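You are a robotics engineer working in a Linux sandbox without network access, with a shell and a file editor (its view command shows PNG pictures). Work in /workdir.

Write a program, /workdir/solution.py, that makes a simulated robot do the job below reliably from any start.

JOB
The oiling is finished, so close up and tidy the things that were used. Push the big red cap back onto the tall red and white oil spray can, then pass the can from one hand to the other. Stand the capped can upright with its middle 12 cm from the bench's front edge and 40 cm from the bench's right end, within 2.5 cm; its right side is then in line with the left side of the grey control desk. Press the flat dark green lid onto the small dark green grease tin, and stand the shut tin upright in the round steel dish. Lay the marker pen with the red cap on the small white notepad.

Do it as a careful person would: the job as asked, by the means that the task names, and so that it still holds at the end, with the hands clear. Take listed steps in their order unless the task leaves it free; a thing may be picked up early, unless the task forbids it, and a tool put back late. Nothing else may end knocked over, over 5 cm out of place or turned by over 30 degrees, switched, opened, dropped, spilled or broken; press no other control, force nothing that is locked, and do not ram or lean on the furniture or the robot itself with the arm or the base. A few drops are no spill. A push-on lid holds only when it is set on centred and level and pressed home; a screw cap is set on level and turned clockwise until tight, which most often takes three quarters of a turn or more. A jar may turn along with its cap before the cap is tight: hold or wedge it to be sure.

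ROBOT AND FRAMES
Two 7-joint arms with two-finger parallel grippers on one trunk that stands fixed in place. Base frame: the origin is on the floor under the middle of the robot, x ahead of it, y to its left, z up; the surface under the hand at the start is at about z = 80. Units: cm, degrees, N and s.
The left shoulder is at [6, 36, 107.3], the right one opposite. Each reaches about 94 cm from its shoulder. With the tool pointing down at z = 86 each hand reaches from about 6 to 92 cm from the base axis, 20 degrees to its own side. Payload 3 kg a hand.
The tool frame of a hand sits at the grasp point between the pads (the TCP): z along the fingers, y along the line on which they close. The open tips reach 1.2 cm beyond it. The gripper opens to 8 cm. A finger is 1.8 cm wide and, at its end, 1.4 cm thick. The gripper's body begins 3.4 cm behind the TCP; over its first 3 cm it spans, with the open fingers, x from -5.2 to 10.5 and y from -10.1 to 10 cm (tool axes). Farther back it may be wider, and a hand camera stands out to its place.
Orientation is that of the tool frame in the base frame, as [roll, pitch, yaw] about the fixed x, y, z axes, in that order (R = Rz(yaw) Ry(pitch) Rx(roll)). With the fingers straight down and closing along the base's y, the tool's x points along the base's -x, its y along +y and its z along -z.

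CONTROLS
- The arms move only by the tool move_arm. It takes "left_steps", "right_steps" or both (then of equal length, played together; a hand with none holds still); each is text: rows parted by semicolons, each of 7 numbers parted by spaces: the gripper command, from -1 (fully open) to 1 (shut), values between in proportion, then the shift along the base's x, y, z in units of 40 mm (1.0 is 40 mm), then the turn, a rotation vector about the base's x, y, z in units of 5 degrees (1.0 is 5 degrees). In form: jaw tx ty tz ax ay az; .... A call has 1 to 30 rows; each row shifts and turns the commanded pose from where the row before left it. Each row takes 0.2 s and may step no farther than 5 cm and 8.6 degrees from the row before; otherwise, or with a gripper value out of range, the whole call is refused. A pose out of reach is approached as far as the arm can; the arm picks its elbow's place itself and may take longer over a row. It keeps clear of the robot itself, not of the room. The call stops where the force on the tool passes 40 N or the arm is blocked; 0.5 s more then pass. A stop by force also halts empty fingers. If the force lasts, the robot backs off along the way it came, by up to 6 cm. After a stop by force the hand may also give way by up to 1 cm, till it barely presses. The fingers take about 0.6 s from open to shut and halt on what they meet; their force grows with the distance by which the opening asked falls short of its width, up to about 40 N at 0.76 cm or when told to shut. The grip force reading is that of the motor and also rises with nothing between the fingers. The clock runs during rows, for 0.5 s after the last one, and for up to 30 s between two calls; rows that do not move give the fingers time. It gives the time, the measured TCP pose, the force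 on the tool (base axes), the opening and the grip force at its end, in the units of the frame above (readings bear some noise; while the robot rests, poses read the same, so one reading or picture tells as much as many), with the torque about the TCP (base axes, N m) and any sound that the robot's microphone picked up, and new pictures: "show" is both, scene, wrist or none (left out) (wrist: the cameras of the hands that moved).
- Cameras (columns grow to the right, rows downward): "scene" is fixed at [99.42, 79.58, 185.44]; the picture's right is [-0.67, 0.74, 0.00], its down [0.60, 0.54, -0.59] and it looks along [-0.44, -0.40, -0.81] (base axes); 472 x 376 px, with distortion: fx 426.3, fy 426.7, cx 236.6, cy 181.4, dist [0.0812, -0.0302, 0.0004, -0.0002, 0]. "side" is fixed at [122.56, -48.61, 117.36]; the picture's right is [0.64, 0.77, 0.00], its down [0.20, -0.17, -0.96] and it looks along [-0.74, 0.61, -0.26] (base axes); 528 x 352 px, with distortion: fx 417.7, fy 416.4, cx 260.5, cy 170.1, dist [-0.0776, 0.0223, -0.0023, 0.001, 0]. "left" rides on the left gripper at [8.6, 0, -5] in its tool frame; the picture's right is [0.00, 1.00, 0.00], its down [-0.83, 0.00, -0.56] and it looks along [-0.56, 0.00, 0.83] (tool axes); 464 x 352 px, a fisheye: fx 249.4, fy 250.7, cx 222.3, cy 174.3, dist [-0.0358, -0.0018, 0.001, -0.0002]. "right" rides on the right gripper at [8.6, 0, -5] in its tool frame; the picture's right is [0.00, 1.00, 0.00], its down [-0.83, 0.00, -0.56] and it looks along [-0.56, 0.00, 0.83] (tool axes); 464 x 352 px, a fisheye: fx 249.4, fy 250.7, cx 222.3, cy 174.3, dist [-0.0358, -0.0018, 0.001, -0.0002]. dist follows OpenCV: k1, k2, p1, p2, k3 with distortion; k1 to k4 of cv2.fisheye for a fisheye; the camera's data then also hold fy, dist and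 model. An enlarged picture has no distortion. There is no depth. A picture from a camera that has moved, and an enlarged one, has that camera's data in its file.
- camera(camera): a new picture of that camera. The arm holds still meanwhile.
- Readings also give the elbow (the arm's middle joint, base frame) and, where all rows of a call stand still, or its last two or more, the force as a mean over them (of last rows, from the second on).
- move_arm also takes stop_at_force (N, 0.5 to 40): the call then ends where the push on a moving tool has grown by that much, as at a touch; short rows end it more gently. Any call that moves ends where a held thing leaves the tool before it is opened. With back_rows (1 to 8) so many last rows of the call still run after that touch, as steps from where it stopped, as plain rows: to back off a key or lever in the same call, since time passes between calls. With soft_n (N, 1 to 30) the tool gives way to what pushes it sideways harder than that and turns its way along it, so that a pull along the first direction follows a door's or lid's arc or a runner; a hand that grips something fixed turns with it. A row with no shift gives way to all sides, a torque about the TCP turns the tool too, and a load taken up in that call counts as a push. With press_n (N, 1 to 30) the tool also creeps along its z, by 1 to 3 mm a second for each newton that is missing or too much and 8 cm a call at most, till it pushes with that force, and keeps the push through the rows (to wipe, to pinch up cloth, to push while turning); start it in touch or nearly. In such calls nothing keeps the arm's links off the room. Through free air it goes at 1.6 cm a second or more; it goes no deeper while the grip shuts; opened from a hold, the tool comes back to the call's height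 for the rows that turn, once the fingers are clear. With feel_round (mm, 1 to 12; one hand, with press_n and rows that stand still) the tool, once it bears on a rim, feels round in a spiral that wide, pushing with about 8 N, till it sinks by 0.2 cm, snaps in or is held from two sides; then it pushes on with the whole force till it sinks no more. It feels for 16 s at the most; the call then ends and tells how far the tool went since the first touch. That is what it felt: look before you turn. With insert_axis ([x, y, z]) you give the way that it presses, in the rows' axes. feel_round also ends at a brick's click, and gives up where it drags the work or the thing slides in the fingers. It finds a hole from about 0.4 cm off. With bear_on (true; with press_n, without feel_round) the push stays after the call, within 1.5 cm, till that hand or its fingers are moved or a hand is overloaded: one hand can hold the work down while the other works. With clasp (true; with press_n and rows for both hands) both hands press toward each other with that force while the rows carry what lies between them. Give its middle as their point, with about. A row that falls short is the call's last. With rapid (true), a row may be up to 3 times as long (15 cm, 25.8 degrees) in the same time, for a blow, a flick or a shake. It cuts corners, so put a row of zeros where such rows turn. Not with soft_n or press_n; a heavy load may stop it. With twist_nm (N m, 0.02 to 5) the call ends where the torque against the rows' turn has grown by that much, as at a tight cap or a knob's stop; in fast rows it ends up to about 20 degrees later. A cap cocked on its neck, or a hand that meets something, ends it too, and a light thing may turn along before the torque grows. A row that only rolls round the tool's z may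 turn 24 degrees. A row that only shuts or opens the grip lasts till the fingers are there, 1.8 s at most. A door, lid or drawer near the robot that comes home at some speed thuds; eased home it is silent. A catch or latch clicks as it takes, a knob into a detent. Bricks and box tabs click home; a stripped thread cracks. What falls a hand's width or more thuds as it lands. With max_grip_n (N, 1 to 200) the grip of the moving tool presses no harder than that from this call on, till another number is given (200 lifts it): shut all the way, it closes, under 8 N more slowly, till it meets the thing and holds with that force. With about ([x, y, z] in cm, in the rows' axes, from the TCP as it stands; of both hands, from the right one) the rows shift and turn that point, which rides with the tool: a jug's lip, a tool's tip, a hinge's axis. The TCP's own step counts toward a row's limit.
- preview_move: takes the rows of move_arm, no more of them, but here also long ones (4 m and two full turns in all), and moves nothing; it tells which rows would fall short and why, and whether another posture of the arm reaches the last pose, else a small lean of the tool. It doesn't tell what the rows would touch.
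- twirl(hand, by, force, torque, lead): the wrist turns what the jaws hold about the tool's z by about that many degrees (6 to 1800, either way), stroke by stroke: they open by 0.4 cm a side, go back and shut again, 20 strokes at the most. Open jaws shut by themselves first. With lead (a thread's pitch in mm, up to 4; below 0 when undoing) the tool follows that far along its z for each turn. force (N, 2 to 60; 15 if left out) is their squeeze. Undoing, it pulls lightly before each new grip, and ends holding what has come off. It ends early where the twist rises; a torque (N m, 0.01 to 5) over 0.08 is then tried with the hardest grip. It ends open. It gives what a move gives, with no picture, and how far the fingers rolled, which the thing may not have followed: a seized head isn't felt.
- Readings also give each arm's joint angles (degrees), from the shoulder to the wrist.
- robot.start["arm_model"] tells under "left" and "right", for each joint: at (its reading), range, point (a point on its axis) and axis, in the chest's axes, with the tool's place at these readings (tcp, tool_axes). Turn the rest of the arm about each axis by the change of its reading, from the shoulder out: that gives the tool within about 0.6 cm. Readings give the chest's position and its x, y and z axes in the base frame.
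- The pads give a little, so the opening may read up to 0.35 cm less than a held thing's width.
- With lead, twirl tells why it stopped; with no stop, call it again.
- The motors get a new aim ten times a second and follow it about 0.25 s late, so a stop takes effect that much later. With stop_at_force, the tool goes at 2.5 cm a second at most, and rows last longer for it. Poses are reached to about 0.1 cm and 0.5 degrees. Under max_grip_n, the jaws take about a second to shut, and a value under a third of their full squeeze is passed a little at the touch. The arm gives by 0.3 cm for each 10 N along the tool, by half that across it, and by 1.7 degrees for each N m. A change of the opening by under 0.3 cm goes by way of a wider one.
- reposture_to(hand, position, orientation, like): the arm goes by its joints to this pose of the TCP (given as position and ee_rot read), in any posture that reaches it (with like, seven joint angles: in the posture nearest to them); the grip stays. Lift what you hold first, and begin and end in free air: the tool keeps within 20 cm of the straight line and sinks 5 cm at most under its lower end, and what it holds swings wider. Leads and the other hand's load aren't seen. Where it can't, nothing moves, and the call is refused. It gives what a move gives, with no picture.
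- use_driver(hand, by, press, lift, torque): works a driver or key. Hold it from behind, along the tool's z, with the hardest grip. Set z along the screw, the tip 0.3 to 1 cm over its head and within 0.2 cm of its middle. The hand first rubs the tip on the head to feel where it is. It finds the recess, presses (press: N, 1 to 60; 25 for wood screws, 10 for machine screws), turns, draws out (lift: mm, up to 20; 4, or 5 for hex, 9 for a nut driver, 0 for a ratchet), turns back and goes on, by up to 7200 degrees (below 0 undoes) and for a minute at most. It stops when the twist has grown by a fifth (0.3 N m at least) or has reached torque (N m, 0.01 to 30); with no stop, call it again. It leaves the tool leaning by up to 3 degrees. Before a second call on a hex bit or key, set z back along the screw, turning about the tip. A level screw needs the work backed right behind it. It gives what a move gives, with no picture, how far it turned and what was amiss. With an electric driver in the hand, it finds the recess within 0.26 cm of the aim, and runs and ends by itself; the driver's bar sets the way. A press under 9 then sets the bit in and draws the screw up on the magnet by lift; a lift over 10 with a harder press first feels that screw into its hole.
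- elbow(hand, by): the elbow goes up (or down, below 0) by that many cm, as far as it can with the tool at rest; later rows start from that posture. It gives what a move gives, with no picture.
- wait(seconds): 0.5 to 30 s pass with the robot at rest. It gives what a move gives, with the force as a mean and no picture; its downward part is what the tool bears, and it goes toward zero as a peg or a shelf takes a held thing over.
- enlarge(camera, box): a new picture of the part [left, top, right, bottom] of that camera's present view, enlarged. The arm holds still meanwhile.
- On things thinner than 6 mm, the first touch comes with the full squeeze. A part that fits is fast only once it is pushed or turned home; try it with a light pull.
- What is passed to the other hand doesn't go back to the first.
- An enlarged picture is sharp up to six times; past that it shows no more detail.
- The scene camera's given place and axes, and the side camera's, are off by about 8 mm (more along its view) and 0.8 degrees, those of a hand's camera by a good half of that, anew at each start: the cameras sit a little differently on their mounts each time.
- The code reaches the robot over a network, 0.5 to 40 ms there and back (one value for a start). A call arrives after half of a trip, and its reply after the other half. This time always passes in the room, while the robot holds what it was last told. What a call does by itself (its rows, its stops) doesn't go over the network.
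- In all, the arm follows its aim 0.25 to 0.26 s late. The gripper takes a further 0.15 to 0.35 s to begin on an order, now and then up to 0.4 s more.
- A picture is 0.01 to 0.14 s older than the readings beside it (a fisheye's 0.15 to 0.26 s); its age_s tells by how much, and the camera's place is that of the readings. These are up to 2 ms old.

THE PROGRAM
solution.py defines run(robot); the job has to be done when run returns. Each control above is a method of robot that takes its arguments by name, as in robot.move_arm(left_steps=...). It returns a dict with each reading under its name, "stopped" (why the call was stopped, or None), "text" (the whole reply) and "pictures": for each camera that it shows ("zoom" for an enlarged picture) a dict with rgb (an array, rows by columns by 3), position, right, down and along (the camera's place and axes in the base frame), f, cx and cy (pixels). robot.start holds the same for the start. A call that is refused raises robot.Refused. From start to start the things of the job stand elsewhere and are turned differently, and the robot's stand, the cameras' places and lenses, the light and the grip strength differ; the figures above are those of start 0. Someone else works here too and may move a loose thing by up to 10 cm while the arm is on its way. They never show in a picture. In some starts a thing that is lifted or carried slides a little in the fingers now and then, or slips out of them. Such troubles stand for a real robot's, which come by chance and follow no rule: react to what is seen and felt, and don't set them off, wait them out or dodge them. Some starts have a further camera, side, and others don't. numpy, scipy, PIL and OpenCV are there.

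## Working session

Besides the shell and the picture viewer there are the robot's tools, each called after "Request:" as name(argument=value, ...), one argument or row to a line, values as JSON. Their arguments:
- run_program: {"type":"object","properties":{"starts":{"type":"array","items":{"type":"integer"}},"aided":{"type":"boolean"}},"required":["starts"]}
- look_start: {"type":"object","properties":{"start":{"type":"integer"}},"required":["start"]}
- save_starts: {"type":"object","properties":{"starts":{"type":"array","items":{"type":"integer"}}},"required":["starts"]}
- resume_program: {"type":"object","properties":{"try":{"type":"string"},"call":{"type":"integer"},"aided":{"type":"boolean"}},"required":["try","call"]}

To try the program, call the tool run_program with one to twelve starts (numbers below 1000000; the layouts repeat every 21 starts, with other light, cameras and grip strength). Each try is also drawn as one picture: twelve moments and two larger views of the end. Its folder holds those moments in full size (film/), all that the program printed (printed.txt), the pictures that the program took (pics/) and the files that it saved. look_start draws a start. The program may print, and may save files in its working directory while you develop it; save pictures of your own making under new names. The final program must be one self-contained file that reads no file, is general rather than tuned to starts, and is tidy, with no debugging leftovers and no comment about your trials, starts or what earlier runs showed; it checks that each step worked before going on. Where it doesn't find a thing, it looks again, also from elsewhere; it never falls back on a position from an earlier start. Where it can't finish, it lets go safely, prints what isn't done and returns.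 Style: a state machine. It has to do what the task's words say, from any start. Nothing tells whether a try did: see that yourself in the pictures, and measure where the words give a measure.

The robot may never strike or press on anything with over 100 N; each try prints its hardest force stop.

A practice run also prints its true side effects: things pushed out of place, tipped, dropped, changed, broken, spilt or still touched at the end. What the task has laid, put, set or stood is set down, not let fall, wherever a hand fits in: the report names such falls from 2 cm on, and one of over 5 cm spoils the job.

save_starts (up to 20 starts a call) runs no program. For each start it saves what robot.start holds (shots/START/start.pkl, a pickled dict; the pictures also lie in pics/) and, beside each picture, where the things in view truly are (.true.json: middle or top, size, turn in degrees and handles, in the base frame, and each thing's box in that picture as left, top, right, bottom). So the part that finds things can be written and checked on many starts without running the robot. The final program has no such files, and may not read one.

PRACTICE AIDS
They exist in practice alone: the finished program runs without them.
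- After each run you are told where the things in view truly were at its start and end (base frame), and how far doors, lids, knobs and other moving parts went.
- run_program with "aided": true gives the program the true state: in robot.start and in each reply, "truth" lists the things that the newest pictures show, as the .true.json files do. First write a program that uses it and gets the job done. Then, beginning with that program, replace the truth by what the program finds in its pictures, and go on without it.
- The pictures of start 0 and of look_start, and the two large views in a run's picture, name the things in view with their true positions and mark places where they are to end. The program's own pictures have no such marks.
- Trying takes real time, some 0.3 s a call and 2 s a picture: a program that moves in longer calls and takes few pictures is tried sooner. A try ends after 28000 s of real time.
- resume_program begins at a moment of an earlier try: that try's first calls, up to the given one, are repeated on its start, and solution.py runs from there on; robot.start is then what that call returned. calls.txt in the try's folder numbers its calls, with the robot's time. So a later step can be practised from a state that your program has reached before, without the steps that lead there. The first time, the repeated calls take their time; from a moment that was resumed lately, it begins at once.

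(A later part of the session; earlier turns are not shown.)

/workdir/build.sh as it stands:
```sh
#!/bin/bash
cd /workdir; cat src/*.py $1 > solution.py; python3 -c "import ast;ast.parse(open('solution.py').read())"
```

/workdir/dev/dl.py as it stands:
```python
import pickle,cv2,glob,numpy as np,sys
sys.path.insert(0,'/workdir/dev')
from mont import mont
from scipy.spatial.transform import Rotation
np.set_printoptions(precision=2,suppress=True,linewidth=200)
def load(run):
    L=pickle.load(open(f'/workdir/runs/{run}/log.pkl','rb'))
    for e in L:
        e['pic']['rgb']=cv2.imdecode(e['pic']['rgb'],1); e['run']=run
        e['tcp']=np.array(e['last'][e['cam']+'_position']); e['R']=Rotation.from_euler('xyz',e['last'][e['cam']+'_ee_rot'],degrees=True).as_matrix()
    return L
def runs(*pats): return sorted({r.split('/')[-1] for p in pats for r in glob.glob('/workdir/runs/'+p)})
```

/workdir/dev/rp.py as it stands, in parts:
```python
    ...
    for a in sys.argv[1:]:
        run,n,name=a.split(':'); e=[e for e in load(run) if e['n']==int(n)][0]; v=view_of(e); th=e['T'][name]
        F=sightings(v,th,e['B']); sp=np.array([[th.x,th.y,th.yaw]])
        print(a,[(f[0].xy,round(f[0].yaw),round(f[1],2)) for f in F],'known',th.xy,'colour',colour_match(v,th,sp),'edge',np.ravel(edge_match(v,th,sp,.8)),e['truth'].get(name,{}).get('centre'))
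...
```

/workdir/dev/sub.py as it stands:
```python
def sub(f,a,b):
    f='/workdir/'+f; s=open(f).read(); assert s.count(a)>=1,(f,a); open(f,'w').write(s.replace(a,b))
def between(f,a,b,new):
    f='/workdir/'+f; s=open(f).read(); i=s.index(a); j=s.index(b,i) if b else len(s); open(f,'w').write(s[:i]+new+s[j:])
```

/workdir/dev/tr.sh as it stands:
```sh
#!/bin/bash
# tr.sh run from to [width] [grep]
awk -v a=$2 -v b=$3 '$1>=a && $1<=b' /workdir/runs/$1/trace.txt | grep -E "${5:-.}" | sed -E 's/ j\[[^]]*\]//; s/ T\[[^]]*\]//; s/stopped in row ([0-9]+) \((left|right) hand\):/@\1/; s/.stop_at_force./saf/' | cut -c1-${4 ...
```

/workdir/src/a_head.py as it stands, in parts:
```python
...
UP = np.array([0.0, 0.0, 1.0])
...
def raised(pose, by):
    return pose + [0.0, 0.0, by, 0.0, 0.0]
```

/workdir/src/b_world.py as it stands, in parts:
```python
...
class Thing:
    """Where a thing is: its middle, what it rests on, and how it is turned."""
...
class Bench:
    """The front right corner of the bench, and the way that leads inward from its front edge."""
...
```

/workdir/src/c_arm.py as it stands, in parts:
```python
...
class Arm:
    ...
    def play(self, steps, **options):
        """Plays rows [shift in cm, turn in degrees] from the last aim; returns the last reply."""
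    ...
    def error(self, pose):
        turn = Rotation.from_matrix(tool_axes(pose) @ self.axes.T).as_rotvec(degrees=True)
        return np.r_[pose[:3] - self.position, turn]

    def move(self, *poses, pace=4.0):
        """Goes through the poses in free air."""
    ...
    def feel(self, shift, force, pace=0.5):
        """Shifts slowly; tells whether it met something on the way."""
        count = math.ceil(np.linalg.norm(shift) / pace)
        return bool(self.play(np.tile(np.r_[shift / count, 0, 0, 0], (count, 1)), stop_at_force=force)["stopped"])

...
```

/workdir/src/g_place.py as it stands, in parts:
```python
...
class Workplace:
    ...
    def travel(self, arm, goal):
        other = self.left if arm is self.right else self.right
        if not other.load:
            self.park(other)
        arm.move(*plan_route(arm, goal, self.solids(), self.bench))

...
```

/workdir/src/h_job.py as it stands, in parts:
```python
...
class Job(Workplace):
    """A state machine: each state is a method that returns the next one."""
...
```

```bash
cd /workdir && dev/tr.sh 011_start8 114 130 200; echo; dev/tr.sh 011_start1 76 104 200; echo;  dev/tr.sh 011_start7 20 100 200 seen; for s in 0 1; do echo; awk '{print $3}' runs/011_start$s/trace.txt | grep -v "^seen\|^left\|^right\|^$" | cut -d/ -f1 | uniq -c | grep -v "\[" | tr '\n' ' '; done
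```

```text
114 t231.7 stow_tin/pick/travel/park/move r n22  -> [42.07, -46.29, 109.56] [-179.9, -0.1, 179.5] w7.96 F[-0.56, -0.69, 0.04]  
115 t232.4 stow_tin/pick/travel/park/move r n1  -> [42.01, -45.92, 110.09] [-179.8, -0.1, 180.0] w7.96 F[0.0, -0.7, 0.4]  
116 t237.2 stow_tin/pick/travel/move l n21  -> [68.97, 2.72, 90.84] [179.9, -0.1, -179.7] w6.88 F[-0.5, -0.5, 0.0]  
117 t237.9 stow_tin/pick/look_again l n1  -> [68.97, 2.73, 90.82] [179.9, -0.1, -179.7] w6.88 F[0.05, 0.03, 0.12]  
118 pic left stow_tin/pick/look_again
118   seen tin [-0.11 -0.18] missing []
119 t239.3 stow_tin/pick/move l n1  -> [68.74, 2.48, 87.36] [179.9, -0.1, -179.7] w6.88 F[0.4, 0.4, 0.5]  
120 t240.0 stow_tin/pick/look_again l n1  -> [68.74, 2.51, 87.35] [179.9, -0.1, -179.7] w6.88 F[0.14, 0.24, -0.23]  
121 pic left stow_tin/pick/look_again
121   seen tin [-0.11 -0.11] missing []
122 t241.1 stow_tin/pick/settle l n1  -> [68.68, 2.85, 87.48] [179.9, -0.1, -179.7] w6.88 F[0.6, -0.6, -0.1]  
123 t244.3 stow_tin/pick/feel l n13 {saf: 5.0} -> [68.5, 2.84, 83.42] [179.8, -0.1, -179.7] w6.88 F[-0.9, -0.7, -0.7]  
124 t245.0 stow_tin/pick/settle l n1  -> [68.6, 2.89, 83.33] [179.8, -0.1, 179.8] w6.88 F[-0.1, 0.7, 0.2]  
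125 t246.6 stow_tin/pick/close/set_opening l n1  -> [68.59, 2.88, 83.33] [-179.8, 0.1, 179.8] w4.42 F[-0.15, 0.05, -0.09]  
126 t250.4 stow_tin/bring/travel/move l n18  -> [60.57, 13.36, 91.76] [179.9, 0.3, 170.8] w0.00 F[-1.3, -0.6, -0.2] @14 the held thing left the tool {'heard': 'pop'}
127 t251.2 recover/recover/free_hands l n1  -> [60.7, 13.36, 91.73] [179.9, 0.2, 170.8] w0.00 F[0.06, -0.14, 0.02]  
128 t252.1 recover/recover/free_hands/set_opening l n1  -> [60.7, 13.35, 91.61] [179.9, 0.2, 170.8] w1.20 F[0.08, 0.28, -0.09]  
129 t253.6 recover/recover/free_hands/withdraw/move l n5  -> [60.6, 13.45, 99.0] [179.9, 0.2, 170.8] w1.20 F[0.5, 0.1, 0.0]  {'heard': 'thud'}
130 t254.3 recover/recover/free_hands r n1  -> [41.96, -45.86, 110.09] [-179.9, -0.1, 180.0] w7.96 F[-0.01, 0.36, -0.15]  

76 t181.7 cap_can/move l n1  -> [76.27, 18.02, 96.68] [-180.0, 0.2, 149.9] w6.49 F[-0.6, -1.1, -2.8]  
77 t182.4 cap_can/move l n1  -> [76.27, 18.03, 98.05] [-180.0, 0.6, 149.9] w6.49 F[-0.4, -0.1, -3.8]  
78 t187.6 pass_can/travel/move l n20  -> [66.32, -10.16, 98.0] [180.0, 0.5, 90.3] w6.48 F[-0.5, 0.0, -1.9]  
79 t193.5 pass_can/travel/move r n27  -> [66.54, -24.28, 93.69] [77.6, -89.6, -167.4] w7.98 F[-0.3, 0.2, 0.4]  
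80 t194.7 pass_can/move r n3  -> [66.45, -16.47, 89.67] [87.0, -89.6, -176.9] w7.98 F[0.5, -0.4, 0.3]  
81 t195.4 pass_can l n1  -> [66.34, -10.13, 97.99] [180.0, 0.5, 90.3] w6.48 F[0.11, -0.12, -2.73]  
82 t198.3 pass_can/feel r n12 {saf: 5.0} -> [66.35, -10.49, 89.7] [96.3, -89.7, 173.8] w7.98 F[-0.3, 0.1, -0.4]  
83 t199.9 pass_can/close/set_opening r n1  -> [66.36, -10.49, 89.69] [97.6, -89.7, 172.5] w6.52 F[-0.25, -0.17, 0.02]  
84 t201.1 pass_can/let_go/set_opening l n1  -> [66.37, -10.17, 97.97] [179.9, 0.5, 90.0] w8.00 F[0.31, 0.01, -0.77]  
85 t202.0 pass_can/move l n2  -> [66.28, -10.1, 103.05] [179.9, 0.5, 90.0] w8.00 F[0.3, -0.1, -0.4]  
86 t207.0 pass_can/park/move l n21  -> [41.66, 45.98, 109.86] [179.9, 0.1, -180.0] w8.00 F[-0.2, 0.65, -0.03]  
87 t209.6 stand_can/lower/feel r n12 {saf: 3.0} -> [66.35, -10.42, 87.71] [111.0, -89.7, 159.0] w6.52 F[0.9, 0.8, 0.3] @10 touch 
88 t210.7 stand_can/lower/let_go/set_opening r n1  -> [66.35, -10.43, 87.71] [109.0, -89.7, 161.0] w7.99 F[-0.01, 0.07, 0.07]  
89 t212.3 stand_can/withdraw/move r n5  -> [66.37, -17.54, 88.23] [-59.4, -89.7, -30.5] w7.99 F[1.1, 0.5, 0.2]  
90 t213.8 stand_can/withdraw/move r n5  -> [66.48, -25.29, 102.35] [-98.2, -89.7, 8.2] w7.99 F[0.0, 0.4, -0.7]  
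91 t219.2 shut_tin/pick/travel/park/move r n24  -> [41.97, -45.98, 109.99] [179.9, -0.1, 179.9] w7.99 F[-0.05, 0.01, -0.25]  
92 t224.6 shut_tin/pick/travel/move l n23  -> [59.27, -2.99, 86.97] [-180.0, -0.1, 135.0] w6.90 F[-1.0, 0.3, 0.1]  
93 t225.3 shut_tin/pick/look_again l n1  -> [59.26, -2.98, 87.0] [-180.0, -0.1, 135.0] w6.90 F[-0.04, 0.2, -0.21]  
94 pic left shut_tin/pick/look_again
94   seen lid [0.08 0.03] missing []
95 t229.6 shut_tin/pick/move l n11  -> [59.29, -3.0, 83.4] [179.8, 0.1, 60.0] w6.90 F[-0.7, 0.1, 0.8]  
96 t230.3 shut_tin/pick/look_again l n1  -> [59.3, -2.97, 83.38] [179.8, 0.1, 60.3] w6.90 F[0.08, 0.94, 0.06]  
97 pic left shut_tin/pick/look_again
97   seen can [0.95 2.51], lid [0.   0.03] missing []
98 t232.1 shut_tin/pick/settle l n1  -> [59.45, -3.16, 83.57] [179.8, 0.1, 60.3] w6.90 F[0.2, 1.2, 0.7]  
99 t234.0 shut_tin/pick/feel l n7 {saf: 5.0} -> [59.56, -3.15, 81.43] [179.8, 0.1, 60.3] w6.90 F[0.5, 1.3, 0.8]  
100 t235.7 shut_tin/pick/close/set_opening l n1  -> [59.55, -3.12, 81.42] [-179.8, 0.2, 60.6] w4.56 F[0.08, 0.72, 0.33]  
101 t242.3 shut_tin/bring/travel/move l n26  -> [77.42, 6.0, 88.57] [179.9, 0.2, 150.1] w4.56 F[0.1, -0.7, 0.2]  
102 t243.0 shut_tin/bring/look_again l n1  -> [77.41, 5.99, 88.61] [-180.0, 0.2, 150.1] w4.56 F[-0.19, -0.48, -0.55]  
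103 pic left shut_tin/bring/look_again held err [0.   0.   0.11] tilt 0 true off [0. 0.]
103   seen can [0.85 1.71], tin [0.07 0.09] missing []
104 t244.4 shut_tin/seat_lid/move l n1  -> [77.5, 6.05, 87.18] [-180.0, 0.3, 150.1] w4.56 F[-0.2, 0.4, 0.2]  

25   seen dish [0.38 0.06], pad [0.26 0.01], cap [ 0.24 -0.18], tin [0.12 0.02], pen [ 0.13 -0.12], lid [ 0.13 -0.04] missing ['can']
39   seen  missing ['can']
55   seen dish [0.31 0.03], pad [ 0.26 -0.01], cap [ 0.2  -0.19], tin [0.09 0.01], pen [ 0.01 -0.02], lid [ 0.13 -0.04] missing ['can']
69   seen  missing ['can']
89   seen dish [0.36 0.03], pad [ 0.13 -0.06], cap [ 0.21 -0.18], tin [ 0.06 -0.06], pen [ 0.01 -0.05], lid [ 0.13 -0.04], can [0.04 0.01] missing []
93   seen lid [-0.07 -0.14] missing []
96   seen lid [-0.1  -0.16] missing []

     19 survey       1 dish       4 make_room       1 lid       2 make_room       1 lid       8 make_room       4 cap_can       1 cap       2 cap_can       1 cap       8 cap_can       1 can       8 cap_can      10 pass_can       4 stand_can       3 shut_tin       1 lid       2 shut_tin       1 lid       6 shut_tin       1 tin       2 shut_tin       2 shut_tin       6 shut_tin       1 tin       2 shut_tin       2 shut_tin       2 shut_tin       6 shut_tin       1 tin       2 shut_tin       2 shut_tin      10 shut_tin       4 stow_tin       1 tin       2 stow_tin       1 tin       6 stow_tin       1 dish       4 stow_tin       3 lay_pen       1 pen       3 lay_pen       1 pen       2 lay_pen       1 pen       6 lay_pen       1 pad       4 lay_pen      11 review       1 dish       1 finish       1 err 
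     18 survey       1 dish       3 make_room       1 tin       2 make_room       1 tin      11 make_room       1 lid       2 make_room       1 lid       9 make_room       3 cap_can       1 cap       2 cap_can       1 cap       5 cap_can       1 can       8 cap_can       9 pass_can       4 stand_can       3 shut_tin       1 lid       2 shut_tin       1 can       5 shut_tin       1 can       2 shut_tin       2 shut_tin       2 shut_tin       2 shut_tin       2 shut_tin       9 shut_tin       2 stow_tin       1 can       2 stow_tin       1 can       7 stow_tin       1 dish       4 stow_tin       3 lay_pen       1 can       2 lay_pen       1 can       4 lay_pen       1 pad       4 lay_pen      11 review       1 dish       3 stand_can       1 can       2 stand_can       1 can       8 stand_can       2 make_room       1 pen       2 make_room       1 pen       2 make_room       1 pen       7 make_room       2 lay_pen       1 pen       2 lay_pen       1 pen       5 lay_pen       1 pad       4 lay_pen      10 review       1 dish       1 finish       1 err 
```

View /workdir/runs/011_start8/film.png

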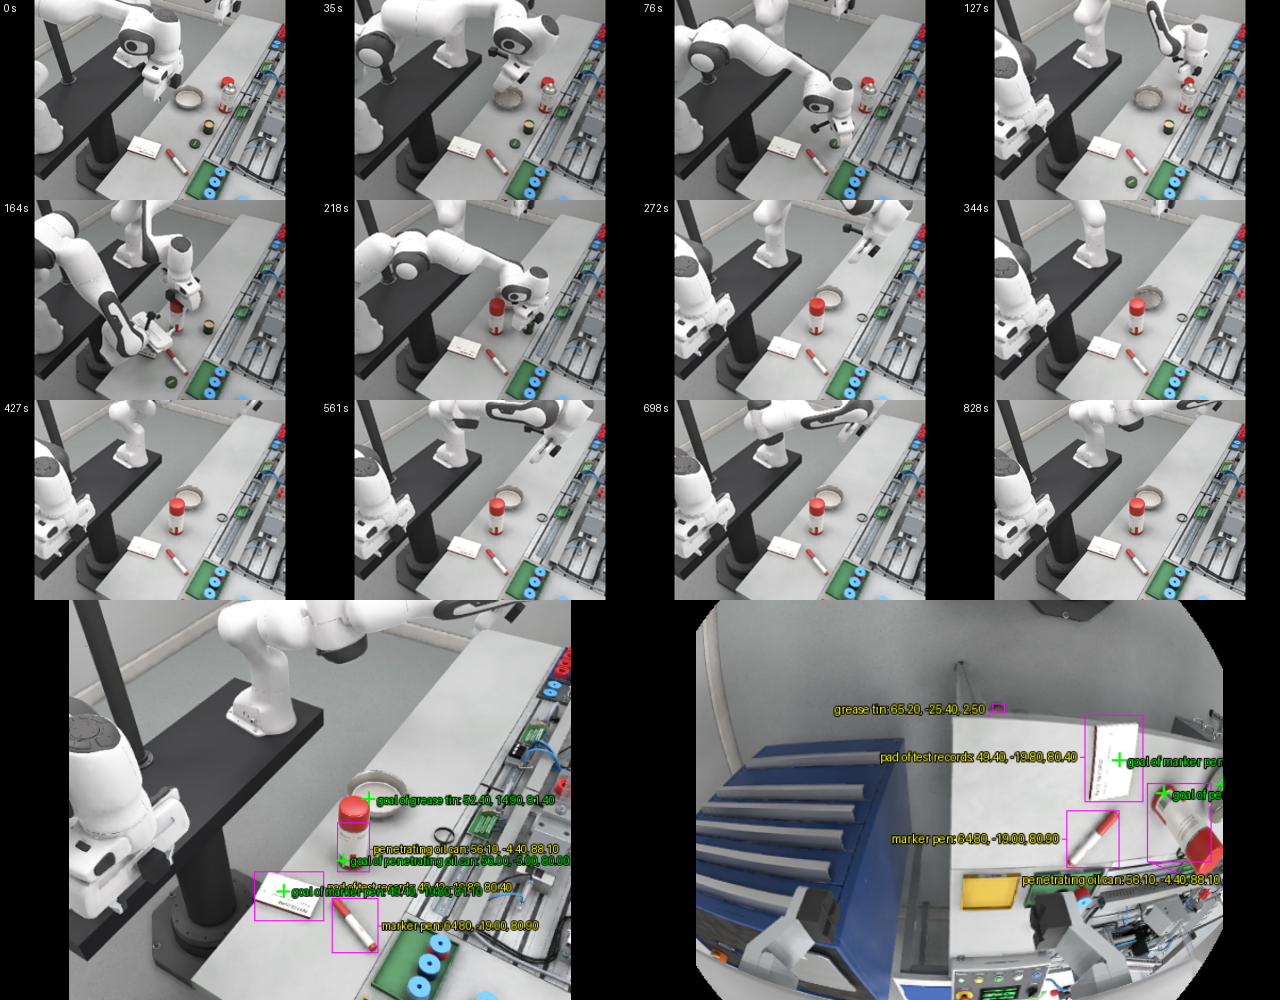

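```bash
cd /workdir && dev/tr.sh 011_start0 88 135 190 | cut -d' ' -f1,3- ; grep -n "pic.*review" runs/011_start1/trace.txt | head -4;  grep -n "pic.*look_round" runs/011_start7/trace.txt | head -4
```

```text
88 right shut_tin/pick/look_again
88  seen lid [ 0.1  -0.05] missing []
89 shut_tin/pick/settle r n1  -> [55.12, -28.43, 83.69] [179.9, -0.1, -150.2] w6.90 F[-0.4, 0.1, -0.2]  
90 shut_tin/pick/feel r n7 {saf: 5.0} -> [55.08, -28.39, 81.29] [179.9, -0.1, -150.2] w6.90 F[0.4, 0.6, 0.7]  
91 shut_tin/pick/close/set_opening r n1  -> [55.08, -28.4, 81.28] [179.9, -0.1, -150.2] w4.58 F[-0.01, 0.03, 0.16]  
92 shut_tin/bring/travel/move r n30  -> [67.77, 5.21, 92.65] [-180.0, -0.1, 179.6] w4.58 F[-0.2, -0.7, 0.1]  
93 shut_tin/bring/travel/move r n2  -> [67.68, 5.06, 88.74] [-180.0, -0.1, 179.6] w4.58 F[0.4, -0.3, 0.6]  
94 shut_tin/bring/look_again r n1  -> [67.67, 5.06, 88.77] [-180.0, -0.1, 179.6] w4.58 F[0.35, 0.02, -0.28]  
95 right shut_tin/bring/look_again held err [-0.01  0.04  0.01] tilt 0 true off [0.4 0.4]
95  seen tin [-0.01 -0.06] missing []
96 shut_tin/seat_lid/move r n1  -> [68.03, 5.11, 87.23] [-180.0, 0.0, 179.1] w4.58 F[0.5, 0.4, -0.1]  
97 shut_tin/seat_lid r n1  -> [67.98, 5.06, 87.17] [-180.0, -0.1, 179.1] w4.58 F[0.03, 0.14, -0.13]  
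98 right shut_tin/seat_lid held err [-0.02  0.04  0.01] tilt 0 true off [0.1 0.4]
98  offset [0.09 0.44]
99 shut_tin/seat_lid r n1  -> [68.11, 5.54, 87.08] [-180.0, -0.1, 179.1] w4.58 F[-0.1, 0.2, -0.5]  
100 shut_tin/seat_lid r n1  -> [68.11, 5.54, 87.08] [-180.0, -0.1, 179.1] w4.58 F[0.11, -0.12, -0.28]  
101 right shut_tin/seat_lid held err [-0.05 -0.04  0.  ] tilt 0 true off [0. 0.]
101  offset [-0.01 -0.02]
102 shut_tin/seat_lid/feel r n16 {saf: 3.0} -> [68.13, 5.75, 86.24] [-180.0, -0.1, 179.1] w4.58 F[0.5, 0.3, 0.9] @9 touch 
103 shut_tin/seat_lid/press r n8 {'press_n': 6} -> [68.15, 5.76, 86.24] [-180.0, 0.1, 179.1] w4.58 F[-1.19, -0.61, 5.45]  
104 shut_tin/seat_lid/press r n8 {'press_n': 12} -> [68.2, 5.77, 86.22] [-179.9, 0.2, 179.1] w4.58 F[-1.76, -0.91, 11.37]  
105 shut_tin/seat_lid/move r n1  -> [67.9, 5.7, 87.74] [179.8, -0.2, 179.1] w4.58 F[0.3, 0.6, 0.0]  
106 shut_tin/seat_lid/move r n1  -> [68.17, 5.77, 88.54] [179.8, -0.2, 179.1] w4.58 F[0.1, 0.0, -0.5]  
107 shut_tin/seat_lid/look_again r n1  -> [68.16, 5.79, 88.58] [179.8, -0.2, 179.1] w4.58 F[0.06, 0.05, 0.09]  
108 right shut_tin/seat_lid/look_again held err [-0.    0.01 -0.04] tilt 0 true off [-0.1 -0.3]
108  seen tin [ 0.04 -0.04] missing []
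109 shut_tin/seat_lid/move r n1  -> [68.21, 5.38, 87.09] [179.7, -0.1, 179.1] w4.58 F[0.0, -0.5, 1.2]  
110 shut_tin/seat_lid r n1  -> [68.2, 5.37, 87.04] [179.8, -0.2, 179.1] w4.58 F[-0.02, 0.37, -0.5]  
111 right shut_tin/seat_lid held err [-0.04  0.03 -0.1 ] tilt 0 true off [-0.1  0.1]
111  offset [-0.03  0.13]
112 shut_tin/seat_lid r n1  -> [68.19, 5.37, 87.04] [179.8, -0.2, 179.1] w4.58 F[0.1, 0.6, 0.5]  
113 shut_tin/seat_lid r n1  -> [68.2, 5.37, 87.04] [179.8, -0.2, 179.1] w4.58 F[0.08, -0.03, -0.15]  
114 right shut_tin/seat_lid held err [-0.04  0.03 -0.1 ] tilt 0 true off [-0.1  0.1]
114  offset [-0.03  0.14]
115 shut_tin/seat_lid r n1  -> [68.2, 5.54, 87.03] [179.8, -0.2, 179.1] w4.58 F[-0.4, 0.2, 0.9]  
116 shut_tin/seat_lid r n1  -> [68.21, 5.53, 87.04] [179.8, -0.2, 179.1] w4.58 F[0.03, -0.11, -0.07]  
117 right shut_tin/seat_lid held err [-0.05 -0.03 -0.  ] tilt 0 true off [-0.1  0. ]
117  offset [-0.04  0.01]
118 shut_tin/seat_lid/feel r n16 {saf: 3.0} -> [68.34, 5.6, 86.27] [179.8, -0.2, 179.1] w4.58 F[0.0, 0.1, 1.0] @10 touch 
119 shut_tin/seat_lid/press r n8 {'press_n': 6} -> [68.42, 5.63, 86.23] [179.9, -0.1, 179.0] w4.58 F[-1.52, -0.78, 5.38]  
120 shut_tin/seat_lid/press r n8 {'press_n': 12} -> [68.49, 5.67, 86.15] [-179.9, 0.1, 179.1] w4.63 F[-1.09, -0.6, 10.69]  
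121 shut_tin/seat_lid/move r n1  -> [68.21, 5.56, 87.67] [-179.8, -0.7, 179.1] w4.63 F[0.4, -0.7, -0.7]  
122 shut_tin/seat_lid/move r n1  -> [68.35, 5.54, 88.54] [179.8, -0.3, 179.1] w4.63 F[0.4, 0.5, 0.7]  
123 shut_tin/seat_lid/look_again r n1  -> [68.36, 5.54, 88.55] [179.8, -0.3, 179.1] w4.63 F[-0.05, -0.2, 0.04]  
124 right shut_tin/seat_lid/look_again held err [-0.1   0.06 -0.18] tilt 5 true off [0. 0.]
124  seen tin [-0.03 -0.06] missing []
125 shut_tin/seat_lid/move r n1  -> [68.26, 5.45, 87.12] [179.8, -0.2, 179.1] w4.63 F[0.5, 0.1, -0.3]  
126 shut_tin/seat_lid r n1  -> [68.24, 5.45, 87.1] [179.8, -0.3, 179.1] w4.63 F[-0.19, -0.12, -0.16]  
127 right shut_tin/seat_lid held err [-0.08  0.05 -0.23] tilt 5 true off [0.1 0.1]
127  offset [-0.15  0.14]
128 shut_tin/seat_lid r n1  -> [68.1, 5.61, 86.99] [179.8, -0.2, 179.1] w4.63 F[0.6, -0.6, 0.2]  
129 shut_tin/seat_lid r n1  -> [68.11, 5.6, 87.0] [179.8, -0.3, 179.1] w4.63 F[-0.01, 0.13, -0.11]  
130 right shut_tin/seat_lid held err [-0.05  0.   -0.23] tilt 5 true off [0.2 0. ]
130  offset [-0.02  0.  ]
131 shut_tin/seat_lid/feel r n16 {saf: 3.0} -> [68.12, 5.66, 86.25] [179.8, -0.3, 179.1] w4.63 F[-0.9, -0.5, 0.9] @8 touch 
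132 shut_tin/seat_lid/press r n8 {'press_n': 6} -> [68.16, 5.66, 86.22] [179.8, -0.1, 179.0] w4.63 F[-1.26, -0.63, 4.99]  
133 shut_tin/seat_lid/press r n8 {'press_n': 12} -> [68.26, 5.65, 85.64] [179.7, -0.1, 179.0] w4.63 F[-0.44, -0.74, 8.27]  
134 shut_tin/seat_lid/press r n8 {'press_n': 20} -> [68.41, 5.68, 85.49] [179.7, 0.4, 179.0] w4.63 F[-0.73, -3.24, 17.6]  {'heard': 'snap'}
135 shut_tin/set_down/move r n1  -> [68.36, 5.7, 85.5] [179.8, 0.4, 179.0] w4.63 F[2.0, 0.5, 9.3]  
186:164 pic right review/look_round
189:167 pic right review/look_round
194:172 pic left review/look_round
198:176 pic left review/look_round
15:15 pic right survey/look_round
18:18 pic right survey/look_round
22:22 pic left survey/look_round
25:25 pic left survey/look_round
```

```bash
cd /workdir && cat > dev/exp1.py <<'E'


def run(robot):
    j=Job(robot); j.bench=Bench(44,-45,0); rng=np.random.default_rng(0)
    np.set_printoptions(precision=2,suppress=True,linewidth=200)
    R={}
    for arm,y0 in((j.right,-18),(j.left,50)):
      for k in range(6):
        goal=np.array([rng.uniform(55,66),y0+rng.uniform(-4,4),88+rng.uniform(0,2),rng.uniform(-40,40),0])
        for m in 'ABCDE':
            a=raised(goal,3)+np.r_[rng.normal(0,2,2),0,0,0]
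            j.travel(arm,a) if m=='A' else arm.move(a)
            arm.play([np.r_[rng.normal(0,.15,2),0,0,0,0]]); arm.aim=(arm.aim[0]+np.r_[rng.normal(0,.15,2),0],arm.aim[1])
            top={'A':.75,'B':.9,'C':.9,'D':.9,'E':1.5}[m]
            arm.move(raised(goal,top)); H=[]
            if m=='A':
                for _ in range(4):
                    e=arm.error(goal)
                    if np.hypot(*e[:2])<.06: break
                    arm.play([np.r_[.8*e[:2],0,0,0,0]])
                arm.feel(-.75*UP,3,pace=.12)
            if m in'BDE':
                for _ in range(6):
                    e=arm.error(goal); H.append(np.hypot(*e[:2]))
                    arm.play([np.r_[{'B':.5,'D':.8,'E':.7}[m]*e[:2],-top/6,0,0,0]])
            if m=='C':
                w=np.array([[0,0,0],[.5,.5,0],[0,0,0]]); 
                def wig(d):
                    P=np.array([[0,0],[.45,.45],[-.35,-.35],[.25,.25],[-.15,-.15],[.08,.08],[0,0]]); S=np.diff(P,axis=0)
                    rows=np.zeros((12,6)); rows[::2,:2]=S; rows[0,:2]+=d; arm.play(rows)
                wig(0)
                for _ in range(2):
                    e=arm.error(goal); H.append(np.hypot(*e[:2]))
                    wig(e[:2])
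                H.append(np.hypot(*arm.error(goal)[:2]))
                arm.feel(-.9*UP,3,pace=.12)
            e=np.hypot(*arm.error(goal)[:2]); R.setdefault(m,[]).append((H+[e]))
    for m in R: print(m,'mean by step',np.mean(R[m],0),'final',np.sort(np.array(R[m])[:,-1]))
E
./build.sh dev/exp1.py
```

```text
(no output)
```

Request:
run_program(
  starts=[0],
  aided=true,
)

```text
start 0: the program ran to its end; ended at 521 s after 512 calls; force stops 0; side effects: none; picture: runs/012_start0/film.png
truly, at the start (base frame, cm): penetrating oil can middle [66.2, 23.0, 88.1], turned -90.0 degrees; front of the bench top [58.2, 35.0, 80.0], turned -90.0 degrees; grease tin middle [68.1, 5.5, 82.5], turned 39.0 degrees; parts dish top [52.3, 11.7, 81.4], turned -176.0 degrees; marker pen middle [68.0, -21.0, 80.9], turned -90.0 degrees; pad of test records middle [55.6, -15.9, 80.4], turned 87.0 degrees; grease tin lid middle [67.0, -7.0, 80.5], turned -90.0 degrees; end cap middle [81.7, -15.6, 82.9], turned -90.0 degrees; end cap middle [81.5, -20.6, 82.9], turned -50.0 degrees; steel parts dish middle [52.3, 11.7, 82.1], turned -176.0 degrees; end cap middle [81.7, -25.6, 82.9], turned -10.0 degrees; finished cylinder middle [81.7, -15.6, 81.5], turned -90.0 degrees; tray of finished cylinders middle [79.2, -20.5, 80.6], turned -90.0 degrees; finished cylinder middle [81.5, -20.6, 81.5], turned -50.0 degrees; lid middle [65.0, 35.0, 82.3], turned -90.0 degrees; finished cylinder middle [81.7, -25.6, 81.5], turned -10.0 degrees
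truly, at the end (base frame, cm): penetrating oil can middle [66.2, 23.0, 88.1], turned -90.0 degrees; front of the bench top [58.2, 35.0, 80.0], turned -90.0 degrees; grease tin middle [68.1, 5.5, 82.5], turned 39.0 degrees; parts dish top [52.3, 11.7, 81.4], turned -176.0 degrees; marker pen middle [68.0, -21.0, 80.9], turned -90.0 degrees; pad of test records middle [55.6, -15.9, 80.4], turned 87.0 degrees; lid middle [65.0, 35.0, 82.3], turned -90.0 degrees; red disc part middle [91.0, 39.5, 83.9], turned -90.0 degrees; steel parts dish middle [52.3, 11.7, 82.1], turned -176.0 degrees; spare end cap middle [76.5, 83.7, 80.7], turned -90.0 degrees; spring feeder slide middle [92.0, 22.6, 82.6], slid to 0.0 (shut 0.0, open 6.6)
truly, parts that move: upper coils slides from 0 (shut) to 8 (open) mm: 0 at the start, 0 to 0 on the way, 0 at the end; clamp knob turns from 0 (shut) to 180 (open) degrees: 0 at the start, 0 to 0 on the way, 0 at the end; spring feeder slide slides from 0 (shut) to 66 (open) mm: 0 at the start, 0 to 0 on the way, 0 at the end; slotted stop bar slides from 0 (shut) to 40 (open) mm: 0 at the start, 0 to 0 on the way, 0 at the end
A mean by step [0.11] final [0.05 0.05 0.07 0.08 0.09 0.09 0.11 0.14 0.15 0.15 0.17 0.21]
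B mean by step [0.17 0.1  0.07 0.09 0.07 0.08 0.07] final [0.01 0.02 0.03 0.03 0.05 0.06 0.09 0.09 0.1  0.1  0.1  0.14]
C mean by step [0.22 0.11 0.11 0.1 ] final [0.05 0.05 0.06 0.07 0.09 0.09 0.11 0.11 0.11 0.14 0.14 0.14]
D mean by step [0.15 0.07 0.08 0.08 0.07 0.07 0.06] final [0.03 0.03 0.04 0.04 0.04 0.04 0.04 0.07 0.08 0.08 0.09 0.1 ]
E mean by step [0.21 0.06 0.09 0.06 0.08 0.05 0.07] final [0.02 0.04 0.05 0.05 0.07 0.08 0.08 0.08 0.08 0.09 0.09 0.12]
```

```bash
cd /workdir && python3 - <<'E'
import sys; sys.path.insert(0,'dev')
from sub import *
sub('dev/rp.py',"th=e['T'][name]\n","t=e['truth'].get(name); th=e['T'].get(name) or Thing(name,*t['centre'][:2],t['yaw'],name in('pen','pad'))\n")
E
python3 dev/rp.py 011_start1:164:pen 011_start1:167:pen 011_start7:22:can 011_start7:25:can
```

```text
011_start1:164:pen [(array([ 61.59, -22.16]), 250, 0.65)] known [ 61.78 -21.43] colour [0.98] edge [0.77 0.2  1.  ] [61.5, -21.3, 81.7]
011_start1:167:pen [(array([ 61.74, -21.24]), 250, 0.87)] known [ 61.78 -21.43] colour [0.98] edge [0.84 0.21 1.  ] [61.5, -21.3, 81.7]
011_start7:22:can [(array([76.04, 20.15]), 0, 0.21), (array([60.32, 11.89]), 0, 0.2), (array([62.73, 13.18]), 0, 0.18)] known [76.  20.3] colour [0.56] edge [0.69 0.17 0.58] [76.0, 20.3, 88.1]
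011_start7:25:can [(array([76.54, 19.36]), 0, 0.21), (array([70.08, 34.95]), 0, 0.21), (array([68.22, 36.14]), 0, 0.21)] known [76.  20.3] colour [0.5] edge [0.75 0.19 0.51] [76.0, 20.3, 88.1]
```

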